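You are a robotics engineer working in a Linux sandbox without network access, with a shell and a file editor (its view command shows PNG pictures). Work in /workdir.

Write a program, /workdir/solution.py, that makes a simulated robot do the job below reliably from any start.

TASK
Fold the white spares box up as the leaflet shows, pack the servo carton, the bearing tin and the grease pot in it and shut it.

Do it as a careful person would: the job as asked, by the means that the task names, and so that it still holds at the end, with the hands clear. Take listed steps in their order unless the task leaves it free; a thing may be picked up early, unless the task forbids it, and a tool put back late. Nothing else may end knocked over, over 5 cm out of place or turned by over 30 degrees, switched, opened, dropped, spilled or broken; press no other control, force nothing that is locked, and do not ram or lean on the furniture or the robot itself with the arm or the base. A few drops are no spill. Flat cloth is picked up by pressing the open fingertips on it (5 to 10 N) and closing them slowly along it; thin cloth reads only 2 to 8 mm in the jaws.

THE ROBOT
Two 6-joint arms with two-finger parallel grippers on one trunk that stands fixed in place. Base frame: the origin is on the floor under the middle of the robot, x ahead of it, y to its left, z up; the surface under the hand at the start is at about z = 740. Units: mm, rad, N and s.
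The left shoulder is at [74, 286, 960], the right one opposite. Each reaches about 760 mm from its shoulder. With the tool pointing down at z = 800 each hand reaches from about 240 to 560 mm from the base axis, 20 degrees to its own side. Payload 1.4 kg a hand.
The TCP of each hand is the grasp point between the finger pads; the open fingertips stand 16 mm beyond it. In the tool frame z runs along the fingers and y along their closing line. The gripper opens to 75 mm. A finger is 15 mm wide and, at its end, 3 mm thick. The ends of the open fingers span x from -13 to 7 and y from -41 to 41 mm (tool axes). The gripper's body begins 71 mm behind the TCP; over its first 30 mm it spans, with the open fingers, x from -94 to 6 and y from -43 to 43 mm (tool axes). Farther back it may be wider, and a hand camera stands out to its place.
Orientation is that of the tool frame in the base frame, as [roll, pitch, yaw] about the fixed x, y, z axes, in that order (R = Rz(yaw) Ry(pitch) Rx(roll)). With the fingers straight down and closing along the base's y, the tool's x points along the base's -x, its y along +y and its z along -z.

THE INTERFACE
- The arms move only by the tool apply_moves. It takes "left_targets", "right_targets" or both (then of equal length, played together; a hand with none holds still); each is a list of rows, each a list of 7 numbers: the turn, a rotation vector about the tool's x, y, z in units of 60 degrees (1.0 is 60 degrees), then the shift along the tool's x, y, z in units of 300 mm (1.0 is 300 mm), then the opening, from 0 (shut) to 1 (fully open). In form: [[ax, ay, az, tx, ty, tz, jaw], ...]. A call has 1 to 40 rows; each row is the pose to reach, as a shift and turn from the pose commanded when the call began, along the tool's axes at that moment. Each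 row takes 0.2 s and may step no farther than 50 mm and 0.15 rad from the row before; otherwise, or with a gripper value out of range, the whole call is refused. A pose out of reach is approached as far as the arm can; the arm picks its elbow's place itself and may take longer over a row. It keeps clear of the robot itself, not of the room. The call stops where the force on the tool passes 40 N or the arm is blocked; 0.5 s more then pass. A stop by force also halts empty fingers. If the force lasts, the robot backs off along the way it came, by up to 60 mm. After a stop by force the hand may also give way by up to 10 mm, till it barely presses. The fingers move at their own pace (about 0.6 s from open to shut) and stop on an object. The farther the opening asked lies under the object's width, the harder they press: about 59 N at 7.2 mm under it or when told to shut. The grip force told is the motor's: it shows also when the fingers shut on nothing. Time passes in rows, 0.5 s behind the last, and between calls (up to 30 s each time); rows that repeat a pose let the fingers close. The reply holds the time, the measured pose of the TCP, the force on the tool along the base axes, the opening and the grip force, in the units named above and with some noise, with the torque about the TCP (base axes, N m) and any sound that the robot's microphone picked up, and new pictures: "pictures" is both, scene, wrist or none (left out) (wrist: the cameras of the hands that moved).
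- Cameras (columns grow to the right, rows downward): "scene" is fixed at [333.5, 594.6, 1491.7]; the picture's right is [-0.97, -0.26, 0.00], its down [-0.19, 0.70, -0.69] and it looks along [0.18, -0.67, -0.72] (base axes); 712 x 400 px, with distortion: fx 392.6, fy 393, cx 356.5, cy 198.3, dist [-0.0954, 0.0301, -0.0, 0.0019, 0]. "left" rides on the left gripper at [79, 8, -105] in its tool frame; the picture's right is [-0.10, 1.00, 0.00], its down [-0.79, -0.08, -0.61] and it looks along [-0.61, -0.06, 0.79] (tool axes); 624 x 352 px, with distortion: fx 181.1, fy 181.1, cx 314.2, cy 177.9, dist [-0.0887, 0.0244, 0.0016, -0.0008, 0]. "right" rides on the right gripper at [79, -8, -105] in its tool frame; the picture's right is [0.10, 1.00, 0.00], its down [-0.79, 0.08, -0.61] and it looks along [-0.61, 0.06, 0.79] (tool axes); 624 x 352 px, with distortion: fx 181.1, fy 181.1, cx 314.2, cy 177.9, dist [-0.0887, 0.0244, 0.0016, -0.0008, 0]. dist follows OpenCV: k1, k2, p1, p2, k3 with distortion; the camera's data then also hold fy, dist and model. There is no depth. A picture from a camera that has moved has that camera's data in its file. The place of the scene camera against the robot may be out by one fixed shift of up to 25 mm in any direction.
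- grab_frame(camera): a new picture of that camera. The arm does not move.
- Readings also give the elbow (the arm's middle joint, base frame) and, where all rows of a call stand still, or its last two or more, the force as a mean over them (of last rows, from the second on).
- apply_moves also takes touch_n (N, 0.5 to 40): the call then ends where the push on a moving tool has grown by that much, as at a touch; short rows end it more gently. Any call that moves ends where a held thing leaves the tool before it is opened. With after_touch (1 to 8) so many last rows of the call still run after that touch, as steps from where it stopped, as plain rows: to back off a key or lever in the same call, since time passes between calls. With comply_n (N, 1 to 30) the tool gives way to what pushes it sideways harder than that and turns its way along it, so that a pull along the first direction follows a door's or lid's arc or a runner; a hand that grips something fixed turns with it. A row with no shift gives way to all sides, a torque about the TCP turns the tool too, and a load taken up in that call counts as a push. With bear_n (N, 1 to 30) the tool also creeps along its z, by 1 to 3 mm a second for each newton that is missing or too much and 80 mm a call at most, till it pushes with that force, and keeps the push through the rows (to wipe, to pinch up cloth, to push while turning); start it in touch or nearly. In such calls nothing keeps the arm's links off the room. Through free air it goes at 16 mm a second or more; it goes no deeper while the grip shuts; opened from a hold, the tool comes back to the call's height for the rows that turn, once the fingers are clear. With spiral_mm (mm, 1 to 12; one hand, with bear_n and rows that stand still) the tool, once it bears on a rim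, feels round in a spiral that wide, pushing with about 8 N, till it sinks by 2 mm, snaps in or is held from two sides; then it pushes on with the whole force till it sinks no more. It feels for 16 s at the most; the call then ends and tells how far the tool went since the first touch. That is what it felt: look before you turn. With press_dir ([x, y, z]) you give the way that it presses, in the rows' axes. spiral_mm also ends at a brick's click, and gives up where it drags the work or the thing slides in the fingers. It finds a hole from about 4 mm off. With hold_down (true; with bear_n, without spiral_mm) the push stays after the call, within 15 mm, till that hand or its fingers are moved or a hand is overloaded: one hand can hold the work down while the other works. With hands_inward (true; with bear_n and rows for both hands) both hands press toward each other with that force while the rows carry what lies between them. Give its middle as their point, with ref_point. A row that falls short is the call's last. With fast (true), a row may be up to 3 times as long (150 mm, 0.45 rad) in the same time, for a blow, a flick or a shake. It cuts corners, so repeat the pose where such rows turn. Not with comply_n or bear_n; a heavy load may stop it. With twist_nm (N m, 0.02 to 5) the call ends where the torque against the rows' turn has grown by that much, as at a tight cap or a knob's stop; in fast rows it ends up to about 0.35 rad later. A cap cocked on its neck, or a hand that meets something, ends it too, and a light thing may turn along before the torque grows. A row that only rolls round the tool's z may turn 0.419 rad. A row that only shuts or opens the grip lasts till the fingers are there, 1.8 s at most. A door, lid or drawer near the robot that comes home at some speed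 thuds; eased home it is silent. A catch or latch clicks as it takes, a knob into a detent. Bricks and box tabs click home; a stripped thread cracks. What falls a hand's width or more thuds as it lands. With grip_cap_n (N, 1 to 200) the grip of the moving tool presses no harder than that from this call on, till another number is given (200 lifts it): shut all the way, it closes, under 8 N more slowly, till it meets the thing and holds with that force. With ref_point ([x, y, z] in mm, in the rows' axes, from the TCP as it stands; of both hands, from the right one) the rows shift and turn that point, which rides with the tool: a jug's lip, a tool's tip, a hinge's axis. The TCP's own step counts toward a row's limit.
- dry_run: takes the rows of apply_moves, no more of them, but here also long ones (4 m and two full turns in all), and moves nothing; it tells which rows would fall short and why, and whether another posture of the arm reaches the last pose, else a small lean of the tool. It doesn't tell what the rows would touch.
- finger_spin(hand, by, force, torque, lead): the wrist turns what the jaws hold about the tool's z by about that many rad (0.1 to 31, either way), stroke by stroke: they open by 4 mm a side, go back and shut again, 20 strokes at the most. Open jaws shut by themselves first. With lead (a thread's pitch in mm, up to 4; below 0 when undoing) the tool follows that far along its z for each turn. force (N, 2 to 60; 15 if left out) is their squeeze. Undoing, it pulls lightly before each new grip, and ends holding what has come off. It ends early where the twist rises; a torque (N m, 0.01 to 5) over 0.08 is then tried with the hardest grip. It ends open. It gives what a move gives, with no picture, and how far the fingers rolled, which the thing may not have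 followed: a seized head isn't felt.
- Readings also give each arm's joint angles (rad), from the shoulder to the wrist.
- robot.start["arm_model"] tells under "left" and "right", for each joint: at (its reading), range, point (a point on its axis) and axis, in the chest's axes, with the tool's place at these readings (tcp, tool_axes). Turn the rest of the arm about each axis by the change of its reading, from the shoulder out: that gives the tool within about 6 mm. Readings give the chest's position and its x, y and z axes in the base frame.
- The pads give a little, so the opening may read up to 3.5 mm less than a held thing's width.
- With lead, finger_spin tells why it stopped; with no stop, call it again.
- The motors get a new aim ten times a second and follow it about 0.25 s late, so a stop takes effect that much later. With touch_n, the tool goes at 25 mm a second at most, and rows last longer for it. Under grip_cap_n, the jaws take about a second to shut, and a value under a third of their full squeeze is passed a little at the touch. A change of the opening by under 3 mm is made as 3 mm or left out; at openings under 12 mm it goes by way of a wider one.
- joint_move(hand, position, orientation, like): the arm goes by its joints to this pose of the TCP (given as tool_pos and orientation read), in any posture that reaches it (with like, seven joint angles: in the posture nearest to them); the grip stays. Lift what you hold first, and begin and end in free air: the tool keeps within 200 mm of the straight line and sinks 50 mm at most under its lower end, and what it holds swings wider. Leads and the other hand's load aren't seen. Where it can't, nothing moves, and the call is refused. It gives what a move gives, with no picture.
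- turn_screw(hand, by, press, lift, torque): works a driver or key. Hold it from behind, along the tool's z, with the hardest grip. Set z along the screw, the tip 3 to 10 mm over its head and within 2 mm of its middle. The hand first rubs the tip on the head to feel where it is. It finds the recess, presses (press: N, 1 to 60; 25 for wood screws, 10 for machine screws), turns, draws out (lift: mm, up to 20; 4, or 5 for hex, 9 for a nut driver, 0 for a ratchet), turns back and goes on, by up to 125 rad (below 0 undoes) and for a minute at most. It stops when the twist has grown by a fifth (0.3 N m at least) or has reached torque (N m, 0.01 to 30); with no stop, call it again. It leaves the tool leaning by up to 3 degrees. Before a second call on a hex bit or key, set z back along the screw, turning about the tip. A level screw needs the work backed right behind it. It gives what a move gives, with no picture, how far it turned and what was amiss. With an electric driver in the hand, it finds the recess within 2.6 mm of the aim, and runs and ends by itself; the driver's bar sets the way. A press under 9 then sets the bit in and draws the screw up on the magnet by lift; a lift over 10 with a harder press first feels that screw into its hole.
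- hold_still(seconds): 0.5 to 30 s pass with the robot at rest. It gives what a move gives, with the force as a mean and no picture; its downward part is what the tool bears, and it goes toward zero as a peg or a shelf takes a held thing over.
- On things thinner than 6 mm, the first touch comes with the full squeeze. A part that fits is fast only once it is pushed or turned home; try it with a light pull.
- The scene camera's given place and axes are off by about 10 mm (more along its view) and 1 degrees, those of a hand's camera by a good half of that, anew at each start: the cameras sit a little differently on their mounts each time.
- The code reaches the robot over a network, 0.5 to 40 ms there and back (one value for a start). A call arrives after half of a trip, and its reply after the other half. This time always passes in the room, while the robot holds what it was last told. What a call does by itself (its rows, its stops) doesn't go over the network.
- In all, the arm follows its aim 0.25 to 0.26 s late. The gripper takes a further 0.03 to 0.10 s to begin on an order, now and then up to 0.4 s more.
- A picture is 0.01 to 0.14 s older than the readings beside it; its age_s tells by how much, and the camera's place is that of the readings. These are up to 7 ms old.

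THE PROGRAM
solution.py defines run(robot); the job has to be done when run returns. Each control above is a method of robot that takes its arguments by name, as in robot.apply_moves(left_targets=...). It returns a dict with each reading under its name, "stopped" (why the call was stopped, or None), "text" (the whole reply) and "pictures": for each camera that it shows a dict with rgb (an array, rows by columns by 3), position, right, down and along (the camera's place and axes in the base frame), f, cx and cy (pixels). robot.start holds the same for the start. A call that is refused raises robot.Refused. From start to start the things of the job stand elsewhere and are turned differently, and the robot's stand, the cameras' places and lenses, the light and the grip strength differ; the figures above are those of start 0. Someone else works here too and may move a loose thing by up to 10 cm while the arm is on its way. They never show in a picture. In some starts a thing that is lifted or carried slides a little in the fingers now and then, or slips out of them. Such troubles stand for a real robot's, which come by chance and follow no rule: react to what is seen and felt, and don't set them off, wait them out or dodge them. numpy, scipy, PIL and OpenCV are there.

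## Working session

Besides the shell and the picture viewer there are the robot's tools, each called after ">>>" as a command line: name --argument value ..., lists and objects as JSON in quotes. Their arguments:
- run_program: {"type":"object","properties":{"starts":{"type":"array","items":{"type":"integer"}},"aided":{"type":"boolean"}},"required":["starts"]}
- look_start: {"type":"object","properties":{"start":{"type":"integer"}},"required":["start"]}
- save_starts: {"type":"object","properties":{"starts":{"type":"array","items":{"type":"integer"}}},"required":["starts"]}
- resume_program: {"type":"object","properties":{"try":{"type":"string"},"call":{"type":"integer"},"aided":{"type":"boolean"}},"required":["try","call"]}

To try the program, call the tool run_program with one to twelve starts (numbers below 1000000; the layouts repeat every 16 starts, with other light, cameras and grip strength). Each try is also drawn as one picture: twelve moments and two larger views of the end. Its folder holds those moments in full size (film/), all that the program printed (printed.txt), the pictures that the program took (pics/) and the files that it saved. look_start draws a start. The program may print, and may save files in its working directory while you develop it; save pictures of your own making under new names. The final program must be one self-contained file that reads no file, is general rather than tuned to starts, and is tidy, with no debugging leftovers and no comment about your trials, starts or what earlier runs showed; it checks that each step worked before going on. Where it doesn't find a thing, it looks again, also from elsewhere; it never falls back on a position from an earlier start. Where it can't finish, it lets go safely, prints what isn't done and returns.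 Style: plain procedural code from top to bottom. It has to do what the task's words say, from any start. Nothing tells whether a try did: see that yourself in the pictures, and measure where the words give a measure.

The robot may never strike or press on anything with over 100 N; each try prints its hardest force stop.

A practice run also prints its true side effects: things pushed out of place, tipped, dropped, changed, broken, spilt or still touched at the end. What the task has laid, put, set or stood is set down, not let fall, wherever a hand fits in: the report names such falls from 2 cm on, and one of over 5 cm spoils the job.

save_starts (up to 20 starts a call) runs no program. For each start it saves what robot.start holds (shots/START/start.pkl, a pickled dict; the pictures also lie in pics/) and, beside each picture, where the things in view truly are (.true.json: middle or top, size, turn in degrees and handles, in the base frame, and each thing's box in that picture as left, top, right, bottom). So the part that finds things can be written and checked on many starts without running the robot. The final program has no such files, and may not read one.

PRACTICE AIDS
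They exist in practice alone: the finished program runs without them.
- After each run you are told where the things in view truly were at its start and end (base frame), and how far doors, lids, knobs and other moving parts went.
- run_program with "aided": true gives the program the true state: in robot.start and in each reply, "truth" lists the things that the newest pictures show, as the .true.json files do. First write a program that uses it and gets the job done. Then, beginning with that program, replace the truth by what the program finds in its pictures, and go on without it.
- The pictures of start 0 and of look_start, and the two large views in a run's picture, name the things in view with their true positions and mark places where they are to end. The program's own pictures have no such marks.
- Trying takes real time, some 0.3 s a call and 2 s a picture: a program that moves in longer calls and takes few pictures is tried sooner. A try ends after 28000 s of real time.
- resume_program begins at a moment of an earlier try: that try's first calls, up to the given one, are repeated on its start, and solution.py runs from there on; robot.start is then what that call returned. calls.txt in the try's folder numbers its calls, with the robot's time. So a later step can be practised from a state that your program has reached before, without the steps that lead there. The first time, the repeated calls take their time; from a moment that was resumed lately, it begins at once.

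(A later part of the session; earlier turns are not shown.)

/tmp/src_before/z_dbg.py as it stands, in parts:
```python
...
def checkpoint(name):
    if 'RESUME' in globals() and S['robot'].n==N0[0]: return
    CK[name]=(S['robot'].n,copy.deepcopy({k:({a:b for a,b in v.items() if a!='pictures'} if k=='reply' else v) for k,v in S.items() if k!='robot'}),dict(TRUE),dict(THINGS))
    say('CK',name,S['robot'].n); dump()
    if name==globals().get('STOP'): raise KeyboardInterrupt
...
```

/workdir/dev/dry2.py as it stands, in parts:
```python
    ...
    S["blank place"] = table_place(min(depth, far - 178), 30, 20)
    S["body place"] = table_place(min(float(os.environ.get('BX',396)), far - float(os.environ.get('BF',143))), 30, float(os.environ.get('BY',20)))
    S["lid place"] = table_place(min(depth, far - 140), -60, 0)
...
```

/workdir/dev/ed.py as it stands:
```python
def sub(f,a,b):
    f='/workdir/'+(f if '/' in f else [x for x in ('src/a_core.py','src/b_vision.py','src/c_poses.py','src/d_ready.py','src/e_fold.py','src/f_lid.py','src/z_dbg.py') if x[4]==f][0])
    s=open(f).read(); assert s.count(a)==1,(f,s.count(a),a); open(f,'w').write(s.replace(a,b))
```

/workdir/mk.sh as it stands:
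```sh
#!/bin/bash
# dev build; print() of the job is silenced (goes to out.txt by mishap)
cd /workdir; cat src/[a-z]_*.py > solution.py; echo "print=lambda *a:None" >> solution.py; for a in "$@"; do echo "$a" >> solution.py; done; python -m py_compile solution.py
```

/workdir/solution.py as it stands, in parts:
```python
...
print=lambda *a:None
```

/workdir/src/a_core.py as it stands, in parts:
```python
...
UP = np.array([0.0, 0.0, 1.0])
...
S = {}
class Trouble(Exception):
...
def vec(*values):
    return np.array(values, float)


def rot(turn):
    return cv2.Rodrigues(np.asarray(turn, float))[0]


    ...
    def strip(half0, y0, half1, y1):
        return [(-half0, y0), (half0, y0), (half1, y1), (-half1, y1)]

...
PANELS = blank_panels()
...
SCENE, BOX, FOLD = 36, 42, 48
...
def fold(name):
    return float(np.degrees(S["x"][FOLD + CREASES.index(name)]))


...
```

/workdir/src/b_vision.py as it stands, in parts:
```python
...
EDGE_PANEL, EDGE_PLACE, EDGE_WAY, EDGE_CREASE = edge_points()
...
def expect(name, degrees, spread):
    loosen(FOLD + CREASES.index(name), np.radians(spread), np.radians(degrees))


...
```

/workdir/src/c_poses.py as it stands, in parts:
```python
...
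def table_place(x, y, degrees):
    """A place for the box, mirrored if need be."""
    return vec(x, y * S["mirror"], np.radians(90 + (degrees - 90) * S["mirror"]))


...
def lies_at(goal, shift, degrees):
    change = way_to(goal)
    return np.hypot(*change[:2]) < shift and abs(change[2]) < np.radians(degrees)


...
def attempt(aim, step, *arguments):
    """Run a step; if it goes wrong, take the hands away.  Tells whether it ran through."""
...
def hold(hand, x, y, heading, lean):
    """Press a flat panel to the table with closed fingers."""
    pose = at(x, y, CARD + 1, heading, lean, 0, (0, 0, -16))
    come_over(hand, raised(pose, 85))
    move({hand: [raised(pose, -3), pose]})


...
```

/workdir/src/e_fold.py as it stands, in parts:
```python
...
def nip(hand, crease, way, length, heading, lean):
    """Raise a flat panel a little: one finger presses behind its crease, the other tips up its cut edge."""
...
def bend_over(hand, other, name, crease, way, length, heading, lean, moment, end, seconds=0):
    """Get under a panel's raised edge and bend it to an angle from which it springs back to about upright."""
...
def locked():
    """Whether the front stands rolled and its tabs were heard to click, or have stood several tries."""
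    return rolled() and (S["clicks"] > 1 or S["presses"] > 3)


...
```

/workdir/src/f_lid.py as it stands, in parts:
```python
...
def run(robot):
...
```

```bash
cd /workdir; sed -n '1,/^def survey/p' src/d_ready.py; cd dev; for far in 496 505 525 560 600; do echo far $far; for m in 1 -1; do python dry2.py $m $far 160 nip side; done; done; CAL=73_start67 AT=1 python dry2.py -1 496 160 nip-1 side-1
```

```text
# --------------------------------------------------------------- getting ready

def measure(shot):
    """Learn a camera's and its arm's errors from a picture of the flat blank."""
    fresh = shot["camera"] not in S["white"]
    for searching in (True,) if fresh else (False, True):
        prior, cov = belief()
        start = prior.copy()
        if searching:
            start[PLACE] = find_box(shot, range(-44, 45, 4) if S["white"] else range(-180, 180, 4))
        if searching and (not fresh or np.abs(start - prior)[PLACE].max() > 55):
            prior[PLACE] = start[PLACE]
            cov[PLACE, PLACE] += np.square([60, 60, 0.3])
        x, cov, matches, points = refine([shot], start, prior, cov, (24, 16, 10, 6, 4, 3, 3))
        note("fit", None, x=x); say("  measure", shot["camera"][0], searching, matches, points, ints(x[PLACE] * (1, 1, 57.3)))  #D
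        if matches > max(60, 0.55 * points):
            S["x"], S["cov"] = x, cov
            if fresh:
                learn_white(shot)
            return True
    return False


def find_blank():
    """Find the flat blank, if need be with the hands aside or by their cameras, and plan where to work on it."""
    for camera in ("scene", "scene", *HANDS):
        if camera in HANDS:
            travel({camera: [over(camera, 350, 130 * SIDE[camera], 260)]})
        shot = snap(camera)
        if measure(shot):
            break
        park(*HANDS)
    else:
        raise Trouble("the flat box was not found")
    S["mirror"] = 1 if np.cos(S["x"][BOX + 5]) > 0 else -1
    S["hands"], S["stage"] = HANDS[::S["mirror"]], "body"
    nearest, farthest = blank_points(S["x"][PLACE])[:, 0].min(), free_depth(shot)
    depth = np.clip(nearest + 100, 385, 400)
    S["blank place"] = table_place(min(depth, farthest - 178), 30, 20)
    S["body place"] = table_place(min(396, farthest - 143), 30, 20)
    S["lid place"] = table_place(min(depth, farthest - 140), -60, 0)
    S["shut place"] = table_place(min(depth - 18, farthest - 140), 0, -90)
    S["tuck depth"] = min(440, farthest - 92)
    say("plan", ints(vec(nearest, farthest)), [ints(S[k + " place"] * (1, 1, 57.3)) for k in ("blank", "body", "lid", "shut")])  #D


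def blank_points(place):
    """Points all over the flat blank, lying at a place."""
    points = np.vstack([EDGE_PLACE, corners((-45, 0, 45), range(-140, 260, 40), (0,))])
    return (points @ rot(UP * place[2]).T)[:, :2] + place[:2]


def hover(aside, height):
    """Hold both hands over the blank, so far to either side of its middle."""
    x, y = blank_points(S["x"][PLACE]).mean(0)
    travel({hand: [over(hand, max(x, 350), y + aside * SIDE[hand], height)] for hand in HANDS})


def learn_mounts():
    """Look past the open fingers till two pictures with different backgrounds agree on where their tips are."""
    seen = {hand: [] for hand in HANDS}
    for aside, height in ((190, 170), (150, 160), (225, 180), (170, 110), (210, 100), (150, 85), (245, 120)):
        hover(aside, height)
        for shot in [snap(hand) for hand in seen]:
            hand, tips = shot["camera"], find_fingertips(shot)
            if tips is not None:
                same = [other for other in seen[hand] if np.abs(other - tips).max() < 1]
                seen[hand].append(tips)
                if same:
                    fit_mount(shot, (tips + same[0]) / 2)
                    say("  mount", hand, len(seen[hand]), ints(S["x"][ARM[hand] + 12:ARM[hand] + 15]))  #D
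                    del seen[hand]
        if not seen:
            return
    raise Trouble("the hand cameras do not show the fingertips")


def meet_blank():
    """Let both hand cameras find the blank."""
    for height in (160, 210, 260):
        hover(150, height)
        if all([measure(shot) for shot in [snap(hand) for hand in HANDS]]):
            return
    raise Trouble("the hand cameras do not find the flat box")


def survey(views):
far 496
nip1         16s 
nip1/obs      4s 
side1        30s 
side1/obs     3s 
nip-1        16s beam=-17(C:rbox@nip:27<fold_side:91)
nip-1/obs     3s 
side-1       29s beam=-18(C:rbox@bend_over:58<fold_side:94)
side-1/obs    3s 
nip1         16s 
nip1/obs      4s 
side1        30s 
side1/obs     3s 
nip-1        16s beam=-17(C:lbox@nip:27<fold_side:91)
nip-1/obs     3s 
side-1       29s beam=-18(C:lbox@bend_over:58<fold_side:94)
side-1/obs    3s 
far 505
nip1         16s 
nip1/obs      4s 
side1        30s 
side1/obs     3s 
nip-1        16s beam=-9(C:rbox@nip:27<fold_side:91)
nip-1/obs     3s 
side-1       29s beam=-9(C:rbox@bend_over:58<fold_side:94)
side-1/obs    3s 
nip1         16s 
nip1/obs      4s 
side1        30s 
side1/obs     3s 
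nip-1        16s beam=-9(C:lbox@nip:27<fold_side:91)
nip-1/obs     3s 
side-1       29s beam=-9(C:lbox@bend_over:58<fold_side:94)
side-1/obs    3s 
far 525
nip1         16s 
nip1/obs      4s 
side1        30s 
side1/obs     3s 
nip-1        16s beam=8(C:rbox@nip:27<fold_side:91)
nip-1/obs     3s 
side-1       29s beam=10(C:rbox@bend_over:58<fold_side:94)
side-1/obs    3s 
nip1         16s 
nip1/obs      4s 
side1        30s 
side1/obs     3s 
nip-1        16s beam=8(C:lbox@nip:27<fold_side:91)
nip-1/obs     3s 
side-1       29s beam=10(C:lbox@bend_over:58<fold_side:94)
side-1/obs    3s 
far 560
nip1         16s 
nip1/obs      4s 
side1        30s lean=-3(l@bend_over:57<fold_side:94)
side1/obs     3s 
nip-1        16s beam=21(C:rbox)
nip-1/obs     3s 
side-1       29s beam=24(C:rbox)
side-1/obs    3s 
nip1         16s 
nip1/obs      4s 
side1        30s lean=-3(r@bend_over:57<fold_side:94)
side1/obs     3s 
nip-1        16s beam=21(C:lbox)
nip-1/obs     3s 
side-1       29s beam=24(C:lbox)
side-1/obs    3s 
far 600
nip1         16s 
nip1/obs      4s 
side1        30s lean=-5(l@bend_over:57<fold_side:94)
side1/obs     3s 
nip-1        16s beam=21(C:rbox)
nip-1/obs     3s 
side-1       29s beam=24(C:rbox)
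side-1/obs    3s 
nip1         16s 
nip1/obs      4s 
side1        30s lean=-5(r@bend_over:57<fold_side:94)
side1/obs     3s 
nip-1        16s beam=21(C:lbox)
nip-1/obs     3s 
side-1       29s beam=24(C:lbox)
side-1/obs    3s 
[ 351.7  -29.5 -201.1]
nip-1        16s beam=-16(C:lbox@nip:27<fold_side:91)
nip-1/obs     3s 
side-1       29s beam=-16(C:lbox@bend_over:58<fold_side:94) r:side-=-3(fback@hold:132<fold_side:93)
side-1/obs    3s 
```

```bash
cd /workdir; grep -H "^plan" runs/07[013]_*/out.txt | sed 's/runs.//; s/.out.txt//' | sort -t, -k2 | cut -c1-120
```

```text
073_start67:plan 164,496 ['318,-30,160', '353,-30,160', '356,60,180', '356,0,270']
070_start35:plan 176,504 ['326,-30,160', '361,-30,160', '364,60,180', '364,0,270']
071_start51:plan 186,520 ['342,-30,160', '377,-30,160', '380,60,180', '367,0,270']
070_start47:plan 111,548 ['370,30,20', '396,30,20', '385,-60,0', '367,0,-90']
073_start63:plan 117,548 ['370,30,20', '396,30,20', '385,-60,0', '367,0,-90']
073_start59:plan 238,564 ['385,-30,160', '396,-30,160', '385,60,180', '367,0,270']
071_start58:plan 87,568 ['385,30,20', '396,30,20', '385,-60,0', '367,0,-90']
070_start43:plan 229,576 ['385,-30,160', '396,-30,160', '385,60,180', '367,0,270']
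070_start44:plan 280,580 ['385,30,20', '396,30,20', '385,-60,0', '367,0,-90']
071_start57:plan 287,580 ['387,30,20', '396,30,20', '387,-60,0', '369,0,-90']
073_start73:plan 257,588 ['385,30,20', '396,30,20', '385,-60,0', '367,0,-90']
071_start54:plan 231,592 ['385,30,20', '396,30,20', '385,-60,0', '367,0,-90']
070_start38:plan 239,600 ['385,30,20', '396,30,20', '385,-60,0', '367,0,-90']
070_start39:plan 136,608 ['385,30,20', '396,30,20', '385,-60,0', '367,0,-90']
071_start55:plan 133,608 ['385,30,20', '396,30,20', '385,-60,0', '367,0,-90']
073_start60:plan 305,608 ['400,30,20', '396,30,20', '400,-60,0', '382,0,-90']
070_start41:plan 283,616 ['385,30,20', '396,30,20', '385,-60,0', '367,0,-90']
071_start56:plan 143,620 ['385,30,20', '396,30,20', '385,-60,0', '367,0,-90']
073_start64:plan 186,632 ['385,30,20', '396,30,20', '385,-60,0', '367,0,-90']
073_start61:plan 218,644 ['385,30,20', '396,30,20', '385,-60,0', '367,0,-90']
070_start45:plan 236,660 ['385,30,20', '396,30,20', '385,-60,0', '367,0,-90']
071_start48:plan 208,660 ['385,30,20', '396,30,20', '385,-60,0', '367,0,-90']
070_start36:plan 232,664 ['385,30,20', '396,30,20', '385,-60,0', '367,0,-90']
071_start52:plan 233,668 ['385,30,20', '396,30,20', '385,-60,0', '367,0,-90']
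071_start62:plan 272,668 ['385,30,20', '396,30,20', '385,-60,0', '367,0,-90']
073_start78:plan 266,668 ['385,30,20', '396,30,20', '385,-60,0', '367,0,-90']
070_start37:plan 253,684 ['385,30,20', '396,30,20', '385,-60,0', '367,0,-90']
073_start68:plan 253,688 ['385,30,20', '396,30,20', '385,-60,0', '367,0,-90']
073_start69:plan 276,696 ['385,30,20', '396,30,20', '385,-60,0', '367,0,-90']
071_start50:plan 276,708 ['385,30,20', '396,30,20', '385,-60,0', '367,0,-90']
071_start53:plan 278,708 ['385,30,20', '396,30,20', '385,-60,0', '367,0,-90']
070_start34:plan 292,716 ['392,30,20', '396,30,20', '392,-60,0', '374,0,-90']
070_start33:plan 283,724 ['385,30,20', '396,30,20', '385,-60,0', '367,0,-90']
073_start65:plan 291,732 ['391,30,20', '396,30,20', '391,-60,0', '373,0,-90']
071_start49:plan 296,736 ['396,30,20', '396,30,20', '396,-60,0', '378,0,-90']
073_start66:plan 312,748 ['400,30,20', '396,30,20', '400,-60,0', '382,0,-90']
```

```bash
cd /workdir/dev; for cfg in "20 143" "14 130" "10 120" "6 122"; do set -- $cfg; echo "== yaw $1 BF $2"; BY=$1 BF=$2 python dry2.py -1 496 160 nip-1 side-1 fnip ears front drag fcrease right roll pears slide | grep -v "obs *[0-9]*s $" | cut -c1-330; done; python - <<'E'
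import glob
for f in sorted(glob.glob('/workdir/src/[ab]_*.py')): exec(''.join(l if not l.rstrip().endswith('#D') else l[:len(l)-len(l.lstrip())]+'pass\n' for l in open(f)))
for k,v in PANELS.items(): print(k,v[:3],v[3].min(0),v[3].max(0))
for yaw in (20,16,14,12,10,8,6,4):
    p=EDGE_PLACE@rot(UP*np.radians(yaw)).T
    names=list(PANELS)
    print(yaw,{names[i]:int(p[EDGE_PANEL==i,0].max()) for i in range(len(names)) if (EDGE_PANEL==i).any() and p[EDGE_PANEL==i,0].max()>100})
E
sed -n '/^def free_depth/,/^def /p' ../src/b_vision.py
```

```text
== yaw 20 BF 143
nip-1        16s beam=-17(C:lbox@nip:27<fold_side:91)
side-1       29s beam=-18(C:lbox@bend_over:58<fold_side:94)
fnip         15s 
ears1        37s arms=34(body/fback@fold_ear:127<fold_ears:146) beam=-14(C:rbox@fold_ear:117<fold_ears:146)
ears-1       38s arms=34(fback/body@fold_ear:127<fold_ears:146) beam=20(C:rcam) far=-490(ltip) r:back ear-=-4(fback@hold:132<fold_ears:143)
front        21s beam=28(C:rcam) far=-489(lj5)
drag          9s lean=-5(l@drag_blank:113<chain:124)
drag2         9s lean=-9(l@drag_blank:110<chain:124)
fcrease      21s beam=-1(C:rcam@hold:132<crease_top:209) l:tab-=-5(fback@crease_top:227<chain:125) l:inner=-9(fback@crease_top:227<chain:125)
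right1       13s beam=-1(C:rcam@hold:132<right_side:251) far=-488(lfback) r:back ear-=0(fback@hold:132<right_side:251) lean=-15(l@right_side:253<chain:126)
right-1      14s beam=16(C:rcam) r:back ear-=-6(fback@hold:132<right_side:251)
roll         35s beam=23(C:rcam) r:back ear-=-3(fback@hold:132<roll_front:276) l:inner=-15(fback@steer:146<roll_front:292) l:tab-=-8(fback@close_front:309<roll_front:298)
pears        40s arms=36(body/fback@press_ears:385<chain:127) beam=20(C:rbox)
slide         9s 
== yaw 14 BF 130
nip-1        16s beam=-9(C:lbox@nip:27<fold_side:91)
side-1       29s beam=-9(C:lbox@bend_over:58<fold_side:94)
fnip         15s 
ears1        37s arms=34(body/fback@fold_ear:127<fold_ears:146) beam=3(C:rbox@fold_ear:117<fold_ears:146)
ears-1       38s arms=34(fback/body@fold_ear:127<fold_ears:146) far=-496(ltip) r:back ear-=-4(fback@hold:132<fold_ears:143)
front        21s 
drag          9s far=-492(rfback) lean=-7(l@drag_blank:113<chain:124)
drag2        10s lean=-11(l@drag_blank:110<chain:124) far=-488(rfback)
fcrease      21s l:tab-=-5(fback@crease_top:227<chain:125) l:inner=-9(fback@crease_top:227<chain:125)
right1       13s beam=21(C:rcam) far=-501(lfback) r:back ear-=0(fback@hold:132<right_side:251) lean=-15(l@right_side:253<chain:126)
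right-1      14s r:back ear-=-6(fback@hold:132<right_side:251)
roll         35s r:back ear-=-3(fback@hold:132<roll_front:276) l:inner=-15(fback@steer:146<roll_front:292) l:tab-=-8(fback@close_front:309<roll_front:298)
pears        40s arms=36(body/fback@press_ears:385<chain:127)
slide         9s 
== yaw 10 BF 120
nip-1        16s beam=-2(C:lbox@nip:27<fold_side:91)
side-1       29s arms=40(C:j5/fore#0/3@braced:138<bend_over:65) beam=0(C:lbox@bend_over:58<fold_side:94)
fnip         15s 
ears1        37s arms=34(body/fback@fold_ear:127<fold_ears:146) beam=18(C:rbox)
ears-1       38s arms=34(fback/body@fold_ear:127<fold_ears:146) far=-500(ltip) r:back ear-=-4(fback@hold:132<fold_ears:143)
front        21s 
drag          9s far=-492(rfback) lean=-7(l@drag_blank:113<chain:124)
drag2        10s lean=-11(l@drag_blank:110<chain:124) far=-488(rfback)
fcrease      21s l:tab-=-5(fback@crease_top:227<chain:125) l:inner=-9(fback@crease_top:227<chain:125)
right1       13s far=-510(lfback) r:back ear-=0(fback@hold:132<right_side:251) lean=-15(l@right_side:253<chain:126)
right-1      14s r:back ear-=-6(fback@hold:132<right_side:251)
roll         35s r:back ear-=-3(fback@hold:132<roll_front:276) l:inner=-15(fback@steer:146<roll_front:292) l:tab-=-8(fback@close_front:309<roll_front:298)
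pears        40s arms=35(C:j5/body#15/38@press_ears:382<chain:127)
slide         9s 
== yaw 6 BF 122
nip-1        16s beam=-4(C:lbox@nip:27<fold_side:91)
side-1       29s arms=34(C:j5/fore#1/3@braced:138<bend_over:65) beam=-5(C:lbox@bend_over:58<fold_side:94)
fnip         15s 
ears1        37s arms=34(body/fback@fold_ear:127<fold_ears:146) beam=21(C:rbox)
ears-1       38s arms=34(fback/body@fold_ear:127<fold_ears:146) joint=4(l6@fold_ear:116<fold_ears:146) far=-492(ltip) r:back ear-=-4(fback@hold:132<fold_ears:143)
front        21s 
drag          9s far=-492(rfback) lean=-7(l@drag_blank:113<chain:124)
drag2        10s lean=-11(l@drag_blank:110<chain:124) far=-488(rfback)
fcrease      21s l:tab-=-5(fback@crease_top:227<chain:125) l:inner=-9(fback@crease_top:227<chain:125)
right1       13s far=-509(lfback) r:back ear-=0(fback@hold:132<right_side:251) lean=-13(l@right_side:253<chain:126)
right-1      14s r:back ear-=-6(fback@hold:132<right_side:251)
roll         35s r:back ear-=-3(fback@hold:132<roll_front:276) l:inner=-15(fback@steer:146<roll_front:292) l:tab-=-8(fback@close_front:309<roll_front:298)
pears        40s arms=34(C:j5/body#15/38@press_ears:382<chain:127)
slide         9s 
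floor (None, None, None) [-91.5 -74.1] [91.5 74.1]
front ('floor', (0, -74.1), (0, -1)) [ -90.7 -125. ] [ 90.7 -74.1]
top ('front', (0, -125), (0, -1)) [ -88.4 -132. ] [  88.4 -125. ]
inner ('top', (0, -132), (0, -1)) [ -88.2 -180.5] [  88.2 -132. ]
back ('floor', (0, 74.1), (0, 1)) [-90.5  74.1] [ 90.5 125.1]
lid ('back', (0, 125.1), (0, 1)) [-87.2 125.1] [ 87.2 262.6]
flap ('lid', (0, 262.6), (0, 1)) [-81.3 262.6] [ 81.3 306. ]
side- ('floor', (-91.5, 0), (-1, 0)) [-142.   -70.7] [-91.5  70.7]
front ear- ('side-', (-117, -70.7), (0, -1)) [-140.  -129.7] [-93.6 -70.7]
back ear- ('side-', (-117, 70.7), (0, 1)) [-140.    70.7] [-93.6 129.7]
wing- ('lid', (-87.2, 194), (-1, 0)) [-128.5  131. ] [-87.2 257. ]
tab- ('inner', None, None) [ -67. -184.] [ -32.  -180.5]
side+ ('floor', (91.5, 0), (1, 0)) [ 91.5 -70.7] [142.   70.7]
front ear+ ('side+', (117, -70.7), (0, -1)) [  93.6 -129.7] [140.  -70.7]
back ear+ ('side+', (117, 70.7), (0, 1)) [93.6 70.7] [140.  129.7]
wing+ ('lid', (87.2, 194), (1, 0)) [ 87.2 131. ] [128.5 257. ]
tab+ ('inner', None, None) [  32. -184.] [  67.  -180.5]
20 {'floor': 109, 'front': 126, 'top': 123, 'inner': 140, 'side+': 156, 'front ear+': 169, 'back ear+': 105, 'tab+': 120}
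16 {'floor': 107, 'front': 120, 'top': 116, 'inner': 130, 'side+': 154, 'front ear+': 164, 'back ear+': 113, 'tab+': 109}
14 {'floor': 105, 'front': 117, 'top': 113, 'inner': 125, 'side+': 153, 'front ear+': 161, 'back ear+': 117, 'tab+': 103}
12 {'floor': 103, 'front': 113, 'top': 109, 'inner': 120, 'side+': 152, 'front ear+': 159, 'back ear+': 121}
10 {'floor': 102, 'front': 110, 'top': 105, 'inner': 114, 'side+': 151, 'front ear+': 156, 'back ear+': 124}
8 {'floor': 100, 'front': 106, 'top': 101, 'inner': 109, 'side+': 149, 'front ear+': 153, 'back ear+': 128, 'wing+': 101}
6 {'front': 102, 'inner': 103, 'side+': 148, 'front ear+': 150, 'back ear+': 131, 'wing+': 108}
4 {'side+': 146, 'front ear+': 147, 'back ear+': 134, 'wing+': 115}
def free_depth(shot):
    """How far from the robot the leaflet's foot stands: the nearest large white thing beyond the box."""
    card = (whiteness(shot) > 0.3).astype(np.uint8)
    i, j = np.searchsorted(TABLE_XS, S["x"][BOX]), np.searchsorted(TABLE_YS, S["x"][BOX + 1])
    card[i - 90:i + 91, j - 90:j + 91] &= 1 - cv2.dilate(footprint(S["x"][PLACE]), np.ones((7, 7)))
    card[(TABLE_XS < S["x"][BOX] + 100)[:, None] | (np.abs(TABLE_YS - 100) > 250)] = 0
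    stats = cv2.connectedComponentsWithStats(card)[2][1:]
    return TABLE_XS[stats[stats[:, cv2.CC_STAT_AREA] > 400, cv2.CC_STAT_TOP].min(initial=len(TABLE_XS) - 1)]


def learn_white(shot):
```

```bash
cd /workdir/dev; N='nip(hand, crease, way, 50.5, -90 * side, (0, -10 if side > 0 else 15))'; B='-90 if side > 0 else 82, (-8 * side, -12 * side)'
t(){ echo "-- $1"; SUB="$1" ARMS=60 python dry2.py -1 496 160 $2 | grep -v "obs *[0-9]*s $" | cut -c1-330; }
t "$N=>nip(hand, crease, way, 50.5, 76, (0, 15))" nip-1
t "$N=>nip(hand, crease, way, 50.5, 78, (0, 22))" nip-1
t "$N=>nip(other, crease, way, 50.5, -90, (0, 0))" nip-1
t "$N=>nip(other, crease, way, 50.5, -90, (0, 10))" nip-1
t "$N=>nip(other, crease, way, 50.5, -90, (0, -10))" nip-1
t "$B=>82, (8, 12)" side-1
t "$B=>70, (8, 12)" side-1
t "$B=>70, (8, 22)" side-1
t "$B=>62, (8, 22)" side-1
t "$B=>50, (8, 12)" side-1
t "$B=>30, (8, 12)" side-1
t "$B=>0, (8, 12)" side-1
t "$B=>66, (4, 20)" side-1
cd ..; python dev/v2.py 2>/dev/null | head -1; ls runs/073_start67/film | head -20
```

```text
-- nip(hand, crease, way, 50.5, -90 * side, (0, -10 if side > 0 else 15))=>nip(hand, crease, way, 50.5, 76, (0, 15))
nip-1        16s beam=3(C:lbox@nip:27<fold_side:91)
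-- nip(hand, crease, way, 50.5, -90 * side, (0, -10 if side > 0 else 15))=>nip(hand, crease, way, 50.5, 78, (0, 22))
nip-1        16s beam=4(C:lbox@nip:27<fold_side:91)
-- nip(hand, crease, way, 50.5, -90 * side, (0, -10 if side > 0 else 15))=>nip(other, crease, way, 50.5, -90, (0, 0))
nip-1        16s arms=0(finger/j5@nip:27<fold_side:91) beam=13(C:rbox@nip:27<fold_side:91)
nip-1/obs     3s arms=0(fback/j5@observe:29<chain:120)
-- nip(hand, crease, way, 50.5, -90 * side, (0, -10 if side > 0 else 15))=>nip(other, crease, way, 50.5, -90, (0, 10))
nip-1        16s arms=-26(finger/j5@nip:27<fold_side:91) joint=4(r4@nip:27<fold_side:91) beam=27(C:rbox) lean=-5(r@nip:31<fold_side:91)
nip-1/obs     4s arms=-8(body/j5@observe:29<chain:120)
-- nip(hand, crease, way, 50.5, -90 * side, (0, -10 if side > 0 else 15))=>nip(other, crease, way, 50.5, -90, (0, -10))
nip-1        16s arms=31(fback/j5@nip:31<fold_side:91) beam=-2(C:rbox@nip:27<fold_side:91)
nip-1/obs     3s arms=24(fback/body@observe:29<chain:120)
-- -90 if side > 0 else 82, (-8 * side, -12 * side)=>82, (8, 12)
side-1       29s arms=53(C:j5/wrist#1/3) beam=-18(C:lbox@bend_over:58<fold_side:94)
-- -90 if side > 0 else 82, (-8 * side, -12 * side)=>70, (8, 12)
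side-1       28s arms=45(C:j5/wrist#1/3) beam=0(C:lbox@bend_over:58<fold_side:94)
-- -90 if side > 0 else 82, (-8 * side, -12 * side)=>70, (8, 22)
side-1       28s arms=57(C:j5/wrist#1/3) beam=5(C:lbox@bend_over:58<fold_side:94)
-- -90 if side > 0 else 82, (-8 * side, -12 * side)=>62, (8, 22)
side-1       28s arms=53(C:j5/wrist#1/3) beam=5(C:lbox@bend_over:58<fold_side:94)
-- -90 if side > 0 else 82, (-8 * side, -12 * side)=>50, (8, 12)
side-1       27s arms=34(C:j5/wrist#1/3@braced:138<bend_over:65) beam=1(C:lbox@bend_over:58<fold_side:94)
-- -90 if side > 0 else 82, (-8 * side, -12 * side)=>30, (8, 12)
side-1       26s arms=29(C:j5/wrist#1/3@braced:138<bend_over:65) beam=-2(C:lcam@bend_over:58<fold_side:94)
-- -90 if side > 0 else 82, (-8 * side, -12 * side)=>0, (8, 12)
side-1       26s arms=35(C:j5/wrist#1/3@braced:138<bend_over:65) beam=-17(C:lcam@bend_over:58<fold_side:94)
-- -90 if side > 0 else 82, (-8 * side, -12 * side)=>66, (4, 20)
side-1       28s arms=39(C:j5/wrist#1/3@braced:138<bend_over:65) beam=9(C:lbox@bend_over:58<fold_side:94)
00_0s.png
01_33s.png
02_56s.png
03_92s.png
04_121s.png
05_177s.png
06_221s.png
07_310s.png
08_388s.png
09_537s.png
10_630s.png
11_671s.png
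```

View /workdir/runs/073_start67/film.png

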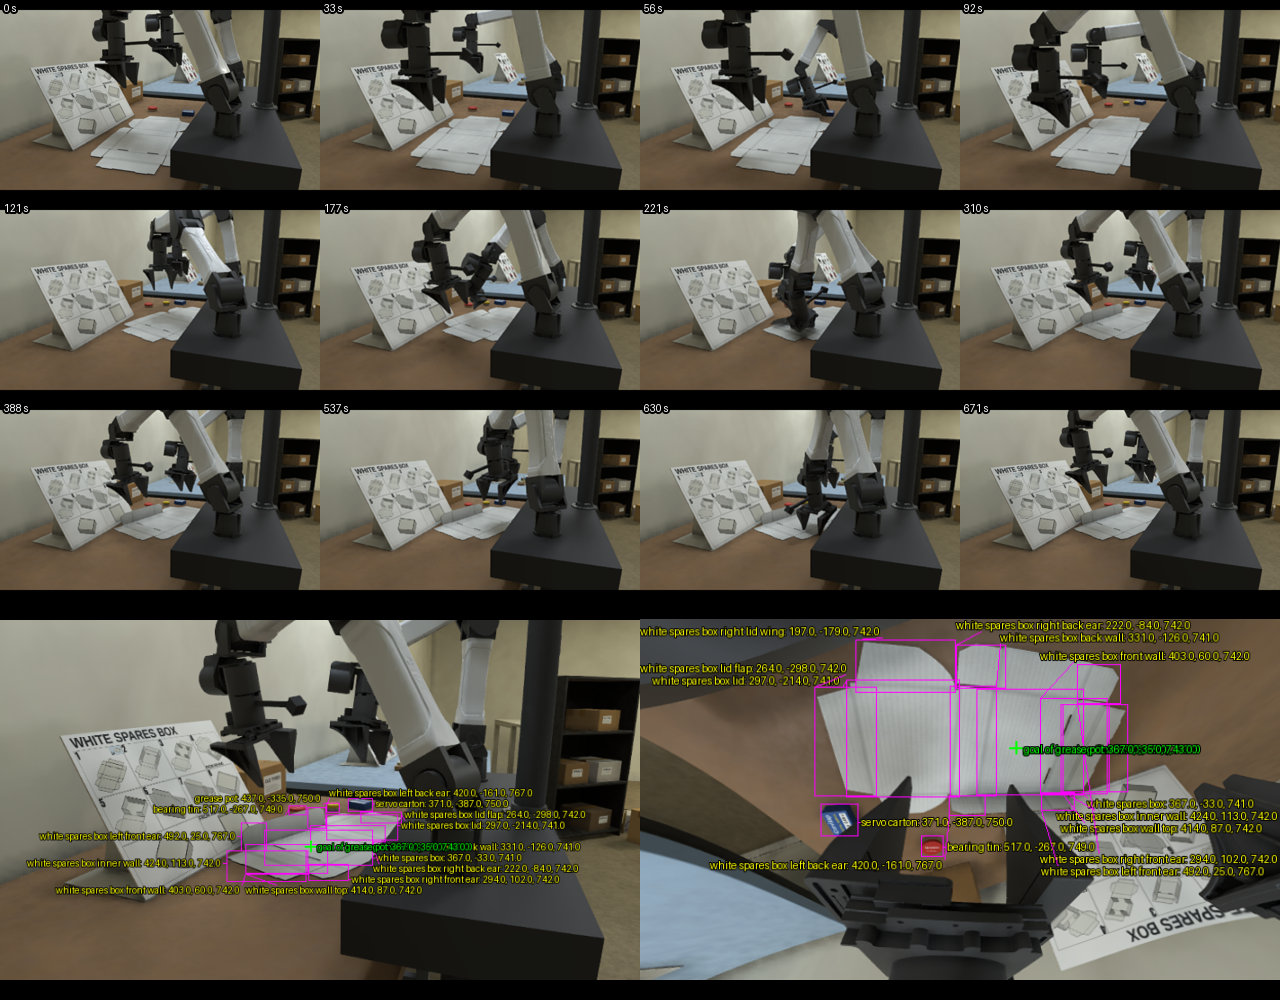

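```bash
cd /workdir/dev; cat > /tmp/e.py <<'E'
from ed import sub
sub('d','''    S["body place"] = table_place(min(396, farthest - 143), 30, 20)
''','''    skew = np.interp(farthest, (505, 535), (14, 20))
    S["body place"] = table_place(min(396, farthest - 99 - 2.2 * skew), 30, skew)
''')
sub('e','''    if fold(name) < 13:
        expect(name, 17, 15)
        nip(hand, crease, way, 50.5, -90 * side, (0, -10 if side > 0 else 15))
    else:
        hold(other, *((-50, -25, -85, (8, 26)) if side > 0 else (55, -37, -70, (-14, -22))))
        bend_over(hand, other, name, crease, way, 50.5, -90 if side > 0 else 82, (-8 * side, -12 * side), 215, 148, 3)
''','''    # Close to the chest, the hand is turned and leaned away from it.
    away = np.clip((390 - S["x"][BOX]) / 2, 0, 16)
    if fold(name) < 13:
        expect(name, 17, 15)
        nip(hand, crease, way, 50.5, *((-90, (0, -10)) if side > 0 else (90 - away, (0, 15 + away / 2))))
    else:
        hold(other, *((-50, -25, -85, (8, 26)) if side > 0 else (55, -37, -70, (-14, -22))))
        heading, lean = (-90, (-8, -12)) if side > 0 else (82 - 0.7 * away, (8, 12 + 0.7 * away))
        bend_over(hand, other, name, crease, way, 50.5, heading, lean, 215, 148, 3)
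''')
E
PYTHONPATH=. python /tmp/e.py
python - <<'E'
s=open('dry2.py').read()
old='''S["body place"] = table_place(min(float(os.environ.get('BX',396)), far - float(os.environ.get('BF',143))), 30, float(os.environ.get('BY',20)))'''
new='''skew = np.interp(far, (505, 535), (14, 20)); S["body place"] = table_place(min(396, far - 99 - 2.2 * skew)+float(os.environ.get('DX',0)), 30, skew+float(os.environ.get('DA',0)))'''
assert old in s
open('dry2.py','w').write(s.replace(old,new))
E
for cfg in "496 0 0" "496 -10 0" "496 0 5" "496 0 -5" "510 0 0" "520 0 0" "535 0 0" "560 -14 5"; do set -- $cfg; echo "== $cfg"; DX=$2 DA=$3 python dry2.py -1 $1 160 nip-1 side-1 fnip ears front fcrease roll pears slide | grep -v "[0-9]s $" | sed 's/ [lr]:[a-z +-]*=[^)]*)//g' | cut -c1-230; done
```

```text
== 496 0 0
nip-1        16s beam=4(C:lbox@nip:27<fold_side:93)
side-1       28s beam=4(C:lbox@bend_over:58<fold_side:97)
ears1        37s arms=34(body/fback@fold_ear:130<fold_ears:149) beam=3(C:rbox@fold_ear:120<fold_ears:149)
ears-1       38s arms=34(fback/body@fold_ear:130<fold_ears:149) far=-496(ltip)
fcrease      21s
roll         35s
pears        40s arms=36(body/fback@press_ears:388<chain:127)
== 496 -10 0
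nip-1        16s beam=-4(C:lbox@nip:27<fold_side:93)
side-1       28s beam=-4(C:lbox@bend_over:58<fold_side:97)
ears1        37s arms=34(body/fback@fold_ear:130<fold_ears:149) beam=-5(C:rbox@fold_ear:120<fold_ears:149)
ears-1       38s arms=34(fback/body@fold_ear:130<fold_ears:149) far=-486(ltip)
fcrease      21s beam=21(C:rcam)
roll         35s
pears        40s arms=36(body/fback@press_ears:388<chain:127) beam=27(C:rbox)
== 496 0 5
nip-1        16s beam=15(C:lbox)
side-1       28s beam=10(C:lbox@bend_over:58<fold_side:97)
ears1        37s arms=34(body/fback@fold_ear:130<fold_ears:149) beam=-1(C:rbox@fold_ear:120<fold_ears:149)
ears-1       38s arms=34(fback/body@fold_ear:130<fold_ears:149) far=-502(ltip)
front        21s far=-498(lj5)
fcrease      21s beam=14(C:rcam@hold:132<crease_top:212)
roll         35s
pears        40s arms=36(body/fback@press_ears:388<chain:127)
== 496 0 -5
nip-1        16s beam=-6(C:lbox@nip:27<fold_side:93)
side-1       28s beam=-6(C:lbox@bend_over:58<fold_side:97)
ears1        37s arms=34(body/fback@fold_ear:130<fold_ears:149) beam=9(C:rbox@fold_ear:120<fold_ears:149)
ears-1       38s arms=34(fback/body@fold_ear:130<fold_ears:149) far=-489(ltip)
fcrease      21s
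roll         35s
pears        40s arms=35(C:j5/body#15/38@press_ears:385<chain:127)
== 510 0 0
nip-1        16s beam=11(C:lbox@nip:27<fold_side:93)
side-1       29s beam=11(C:lbox@bend_over:58<fold_side:97)
ears1        37s arms=34(body/fback@fold_ear:130<fold_ears:149) beam=14(C:rbox@fold_ear:120<fold_ears:149)
ears-1       38s arms=34(fback/body@fold_ear:130<fold_ears:149) far=-509(ltip)
fcrease      21s
roll         35s
pears        40s arms=36(body/fback@press_ears:388<chain:127)
== 520 0 0
nip-1        16s beam=13(C:lbox@nip:27<fold_side:93)
side-1       29s beam=14(C:lbox@bend_over:58<fold_side:97)
ears1        37s arms=34(body/fback@fold_ear:130<fold_ears:149) beam=17(C:rbox)
ears-1       38s arms=34(fback/body@fold_ear:130<fold_ears:149) far=-517(ltip) lean=-1(l@fold_ear:118<fold_ears:149)
front        21s far=-506(lj5)
fcrease      21s
roll         35s
pears        40s arms=36(body/fback@press_ears:388<chain:127)
== 535 0 0
nip-1        16s beam=17(C:lbox)
side-1       29s beam=20(C:lbox)
ears1        37s arms=34(body/fback@fold_ear:130<fold_ears:149) beam=23(C:rbox)
ears-1       38s arms=34(fback/body@fold_ear:130<fold_ears:149) far=-528(ltip) lean=-3(l@fold_ear:137<fold_ears:149)
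front        21s far=-528(lj5)
fcrease      21s
roll         35s
pears        40s arms=36(body/fback@press_ears:388<chain:127)
== 560 -14 5
nip-1        16s beam=20(C:lbox)
side-1       29s beam=21(C:lbox)
ears1        37s arms=34(body/fback@fold_ear:130<fold_ears:149) beam=9(C:rbox@fold_ear:120<fold_ears:149)
ears-1       38s arms=34(fback/body@fold_ear:130<fold_ears:149) lean=-3(l@fold_ear:118<fold_ears:149)
fcrease      21s beam=11(C:rcam@hold:132<crease_top:212)
roll         35s
pears        40s arms=36(body/fback@press_ears:388<chain:127)
```

```bash
cd /workdir/dev; cat > /tmp/e.py <<'E'
from ed import sub
sub('c','''        print("While trying to %s: %s" % (aim, trouble))
''','''        S["trouble"] = str(trouble)
        print("While trying to %s: %s" % (aim, trouble))
''')
sub('c','''    for _ in range(tries):
        if done():
            return checkpoint(aim)  #D
            return
        if S["place"] is not None and not lies_at(S["place"], 36, 12):
            attempt("slide the box back", slide_box if locked() else drag_blank, S["place"])
        else:
            attempt(aim, step, *arguments)
''','''    cramped = False
    for _ in range(tries):
        if done():
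            return checkpoint(aim)  #D
            return
        if S["place"] is not None and (cramped or not lies_at(S["place"], 36, 12)):
            attempt("slide the box back", slide_box if locked() else drag_blank, S["place"] + vec(9 * cramped, 0, 0))
            cramped = False
        elif not attempt(aim, step, *arguments):
            cramped = S["stage"] == "body" and "robot's body" in S["trouble"]
''')
E
PYTHONPATH=. python /tmp/e.py
for s in 59 60 61 63 64 65 66 68 69 73 78; do echo -n "$s: "; grep -A1 "^OBS" ../runs/073_start$s/out.txt | grep -B1 "CK raise the back wall" | head -1 | cut -c1-150; python - <<E
import subprocess,re
o=subprocess.run("python ser.py 073_start$s 'raise the back' 4 14 B lid",shell=True,capture_output=True,text=True).stdout
print('   ',' | '.join(l.strip()[-12:] for l in o.splitlines())[:260])
E
done
```

```text
59: OBS t802 682/1134 err -3,-1,1 T-4 | lid=5
     j9,0 z22,10 | 0 j9,0 z22,9 |  j9,0 z21,13 | j9,0 z20,196 | j9,0 z20,206 | j9,0 z20,203 | j9,0 z20,194 | j9,0 z20,220 | j9,0 z22,221 | 30,0 z22,221 | 30,0 z85,221 | ,75 z135,201 | ,0 B39? lid5 | ,0 B39? lid5
60: OBS t660 736/1132 err -1,1,-1  | box=398,-65,0,0 lid=4
     j0,9 z12,21 | 0 j0,9 z8,21 |  j0,9 z12,20 | j0,9 z187,20 | j0,9 z195,20 | j0,9 z190,20 | j0,9 z180,20 | j0,9 z216,20 | j0,9 z216,21 | 0,30 z216,21 | 0,30 z216,86 | ,75 z197,136 | ,0 B38? lid4 | ,0 B38? lid4
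61: OBS t694 630/1109 err -3,0,-1  | lid=5
     j0,9 z12,21 | 0 j0,9 z9,21 |  j0,9 z13,21 | j0,9 z192,21 | j0,9 z201,21 | j0,9 z195,21 | j0,9 z186,21 | j0,9 z222,21 | j0,9 z222,22 | 0,30 z222,22 | 0,30 z222,85 | ,75 z200,133 | ,0 B38? lid5 | ,0 B38? lid5
63: OBS t711 731/1137 err -1,1,0  | lid=5
     j0,9 z16,23 |  j0,9 z13,23 |  j0,9 z16,23 | j0,9 z194,23 | j0,9 z204,23 | j0,9 z203,23 | j0,9 z197,23 | j0,9 z188,23 | j0,9 z225,23 | j0,9 z225,23 | 0,29 z225,23 | 0,29 z225,85 | ,75 z201,134 | ,0 B40? lid5
64: OBS t722 725/1147 err -2,0,0  | box=388,-78,-4,0 lid=4
     j0,9 z17,19 |  j0,9 z16,19 |  j0,9 z19,19 | j0,9 z201,19 | j0,9 z212,19 | j0,9 z207,19 | j0,9 z198,19 | j0,9 z226,19 | j0,9 z227,20 | 0,30 z227,20 | 0,30 z227,82 | ,74 z202,135 | ,0 B38? lid4 | ,0 B38? lid4
65: OBS t716 644/1125 err -2,-1,-1 T-5 | box=402,-56,0,0 lid=5
    0 j0,9 z9,22 | 0 j0,9 z6,22 |  j0,9 z10,19 | j0,9 z190,19 | j0,9 z199,19 | j0,9 z196,19 | j0,9 z191,19 | j0,9 z183,19 | j0,9 z184,19 | j0,9 z216,19 | j0,9 z216,21 | 0,30 z216,21 | 0,30 z216,85 | ,74 z198,135
66: OBS t697 715/1127 err 0,-1,-1  | lid=6
     j0,9 z17,25 |  j0,9 z15,25 |  j0,9 z19,22 | j0,9 z200,23 | j0,9 z208,23 | j0,9 z205,23 | j0,9 z195,23 | j0,9 z225,23 | j0,9 z225,24 | 0,30 z225,23 | 0,30 z225,85 | ,74 z202,136 | ,0 B39? lid6 | ,0 B39? lid6
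68: OBS t672 709/1159 err -1,1,0 T-3 | box=389,-65,-1,0 lid=4
    0 j0,9 z8,23 | 0 j0,9 z5,23 | 6 j0,9 z8,21 | j0,9 z187,21 | j0,9 z198,21 | j0,9 z196,21 | j0,9 z191,21 | j0,9 z182,21 | j0,9 z216,21 | j0,9 z216,23 | 0,30 z216,22 | 0,30 z216,85 | ,75 z198,136 | ,0 B38? lid4
69: OBS t720 741/1139 err -2,1,-1  | box=382,-59,0,0 I=98 lid=5
     j0,9 z16,20 |  j0,9 z10,20 |  j0,9 z15,20 | j0,9 z187,20 | j0,9 z195,20 | j0,9 z193,20 | j0,9 z188,20 | j0,9 z180,20 | j0,9 z221,20 | j0,9 z221,21 | 0,30 z222,21 | 0,30 z222,82 | ,74 z201,134 | ,0 B40? lid5
73: OBS t693 757/1151 err 1,0,0  | B=38 box=389,-63,-1,0 lid=5
     j0,9 z11,22 | 0 j0,9 z8,22 |  j0,9 z13,20 | j0,9 z192,20 | j0,9 z200,20 | j0,9 z198,20 | j0,9 z193,20 | j0,9 z184,20 | j0,9 z219,20 | j0,9 z219,23 | 0,30 z219,23 | 0,30 z219,86 | ,75 z199,134 | ,0 B38? lid5
78: OBS t694 741/1121 err -2,-1,-1  | box=382,-81,-3,0 lid=5
     j0,9 z10,20 | 0 j0,9 z8,20 |  j0,9 z12,20 | j0,9 z194,20 | j0,9 z204,20 | j0,9 z202,20 | j0,9 z199,20 | j0,9 z188,20 | j0,9 z218,20 | j0,9 z219,20 | 0,30 z219,20 | 0,30 z219,85 | ,75 z197,134 | ,0 B39? lid5
```

```bash
cd /workdir; grep -n -B12 -A14 "40 N" runs/073_start59/out.txt | cut -c1-170 | head -90; grep -n -B4 -A8 "40 N" runs/073_start60/out.txt | cut -c1-170 | head -40; grep -n -B4 -A8 "TROUBLE" runs/073_start69/out.txt | cut -c1-170 | head -50
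```

```text
33-  measure r False 138 148 383,-32,160
34-  measure r False 131 140 381,-33,160
35-  measure r False 136 138 381,-34,160
36-gauge -15,-1,0 at 381,-34,160
37-OBS t164 586/624 err -2,-1,0  | box=396,-33,160,0
38-CK ready 115
39-  shut w64.7 in-12.6 F4,-2,20 | box=397,-33,159,0
40-  up w41.8 | S-=12
41-OBS t188 585/621 err -2,-1,1  | box=396,-33,159,0
42-  shut w66.6 in-14.4 F3,-3,19 | box=397,-34,159,0
43-  up w46.6 | box=390,-32,160,0 S-=41
44-OBS t211 548/589 err -2,-2,0  | box=387,-30,160,0 S-=21
45:!! stopped stopped in row 11 (right hand): the force on the tool passed its limit at 40 N (the readin
46:TROUBLE a move ended early: stopped in row 11 (right hand): the force on the tool passed its limit at 40 N (the readin [('fold_side', 1528), ('bend_over', 1492)] | box
47-OBS t239 553/586 err -2,0,0  | box=375,-34,161,0
48-  touch 53,3 off 5.2 | box=376,-40,160,0
49-  aim 37 m97 l0.0 got 35 41,14 | box=375,-39,160,0 S-=36
50-  aim 53 m93 l0.3 got 47 34,22 | S-=48
51-  aim 65 m96 l0.9 got 56 28,27 | S-=56
52-  aim 74 m104 l1.7 got 68 19,32 | S-=68
53-  aim 86 m107 l0.9 got 80 9,34 | S-=80
54-  aim 98 m110 l0.4 got 95 -3,35 | S-=93
55-  aim 113 m109 l0.2 got 103 -7,34 | S-=100
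56-  aim 121 m119 l0.1 got 112 -12,32 | S-=109
57-  aim 130 m127 l0.1 got 125 -19,28 | S-=124
58-  aim 143 m128 l0.0 got 135 -23,24 | S-=134
59-  aim 148 m134 l0.0 got 136 -23,23 | BE-=-2 FE-=-2 S-=136
60-  aim 148 m146 l0.0 got 137 -23,23 | 
--
88-  aim 148 m147 l0.0 got 136 -27,27 | 
89-  aim 148 m159 l0.0 got 137 -27,27 | BE+=-7 FE+=-7 S+=138
90-  aim 148 m170 l0.0 got 138 -27,26 | 
91-  aim 148 m180 l0.0 got 138 -27,26 | BE+=-9 FE+=-9
92-  aim 148 m190 l0.0 got 138 -27,26 | 
93-  aim 148 m199 l0.0 got 138 -27,26 | 
94-  aim 148 m208 l0.0 got 138 -27,26 | S+=140
95-  aim 148 m217 l0.0 got 139 -28,26 | BE+=-11 FE+=-11
96-  aim 148 m225 l0.0 got 139 -28,26 | 
97-OBS t381 627/782 err -3,0,0  | BE+=-1 FE+=-1 S+=83
98-CK fold up side wall -1 250
99-CK slide the box back 250
100:!! stopped stopped in row 2 (left hand): the force on the tool passed its limit at 40 N (the readings
101:TROUBLE a move ended early: stopped in row 2 (left hand): the force on the tool passed its limit at 40 N (the readings [('lift_front_edge', 1602), ('nip', 1455)] | bo
102-OBS t402 619/777 err -2,1,0 T+6 I-8 | 
103-  shut w66.4 in-10.9 F2,1,28 | box=416,-28,161,0
104-  up w50.8 | box=415,-32,162,0 I=23 T=18
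105-OBS t422 611/745 err -1,1,0  | box=413,-35,162,0 I=6 T=5
106-  shut w63.4 in-9.0 F1,-1,25 | box=415,-31,162,0
107-  up w50.6 | box=415,-33,163,0 I=35 T=22
108-OBS t443 647/779 err -2,1,0  | box=413,-36,163,0 I=14 T=6
109-CK lift the edge of the front 296
110-  twisted | BE+=51
111-    aim 92 got 91 effort 1.2 | BE+=111 S+=86
112-    aim 115 got 116 effort 1.3 | BE+=144
113-    aim 130 got 131 effort 1.2 | BE+=159
114-  twisted | BE+=82 BE-=50 S+=84 S-=84
115-    aim 92 got 92 effort 1.2 | BE-=115 S-=87
88-  up w60.2 | I=31 T=15
89-OBS t308 537/740 err -1,-1,0 I-5 T+5 | box=390,33,19,0 I=11 T=1
90-  shut w67.3 in-10.1 F-1,0,28 | box=391,31,19,0
91-  up w54.1 | box=390,31,19,0 I=46 T=12
92:!! stopped stopped in row 2 (right hand): the force on the tool passed its limit at 40 N (the reading
93:TROUBLE a move ended early: stopped in row 2 (right hand): the force on the tool passed its limit at 40 N (the reading [('lift_front_edge', 1602), ('nip', 1464)] | box
94-OBS t332 604/766 err -1,-2,0  | 
95-CK lift the edge of the front 228
96-  twisted | BE-=52
97-    aim 92 got 87 effort 1.2 | BE-=103 S-=88
98-    aim 111 got 112 effort 1.5 | BE-=139
99-    aim 130 got 131 effort 1.4 | BE-=162 S-=86
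100-  twisted | BE+=50 BE-=83 S+=85 S-=83
101-    aim 92 got 87 effort 1.2 | BE+=108 S+=89
12-  seen servo carton 357,-270 err 0,-2 0 e0.6
13-  seen servo carton 363,-265 err 6,3 0 e0.8
14-  grasp servo carton 41.4 2.2 -2,0,-2
15-!! stopped stopped in row 5 (right hand): the held thing left the tool; the commanded pose is now the
16:TROUBLE a move ended early: stopped in row 5 (right hand): the held thing left the tool; the commanded pose is now the [('put_aside', 1392), ('carry_part', 1358)] | bo
17-  seen grease pot 322,-187 err -1,-1  e0.5
18-  seen bearing tin 468,-318 err 0,0  e0.8
19-  seen servo carton 359,-266 err 0,0 0 e0.8
20-  seen servo carton 364,-262 err 5,4 0 e0.7
21-  grasp servo carton 41.4 2.2 -3,0,-2
22-  seen grease pot 328,-181 err 5,5  e1.1
23-  grasp grease pot 37.2 2.4 -5,-1,-2
24-!! stopped stopped in row 21 (right hand): the force on the tool passed its limit at 40 N (the readin
25:TROUBLE something was in the way of the grease pot [('put_aside', 1392), ('carry_part', 1365)] | 
26-  seen grease pot 320,-186 err 0,-2  e0.8
27-  seen bearing tin 468,-319 err 0,-1  e0.8
28-  seen servo carton 350,-317 err 0,-1 0 e0.6
29-  seen grease pot 326,-179 err 5,5  e1.1
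30-  grasp grease pot 37.2 2.4 -4,-1,-2
31-  seen grease pot 395,-373 err 0,0  e0.8
32-  seen bearing tin 468,-318 err -1,0  e1.0
33-  seen servo carton 350,-316 err 0,-1 0 e0.5
```

```bash
cd /workdir; ./mk.sh; python -m pyflakes solution.py 2>/dev/null | head
```

```text
(no output)
```

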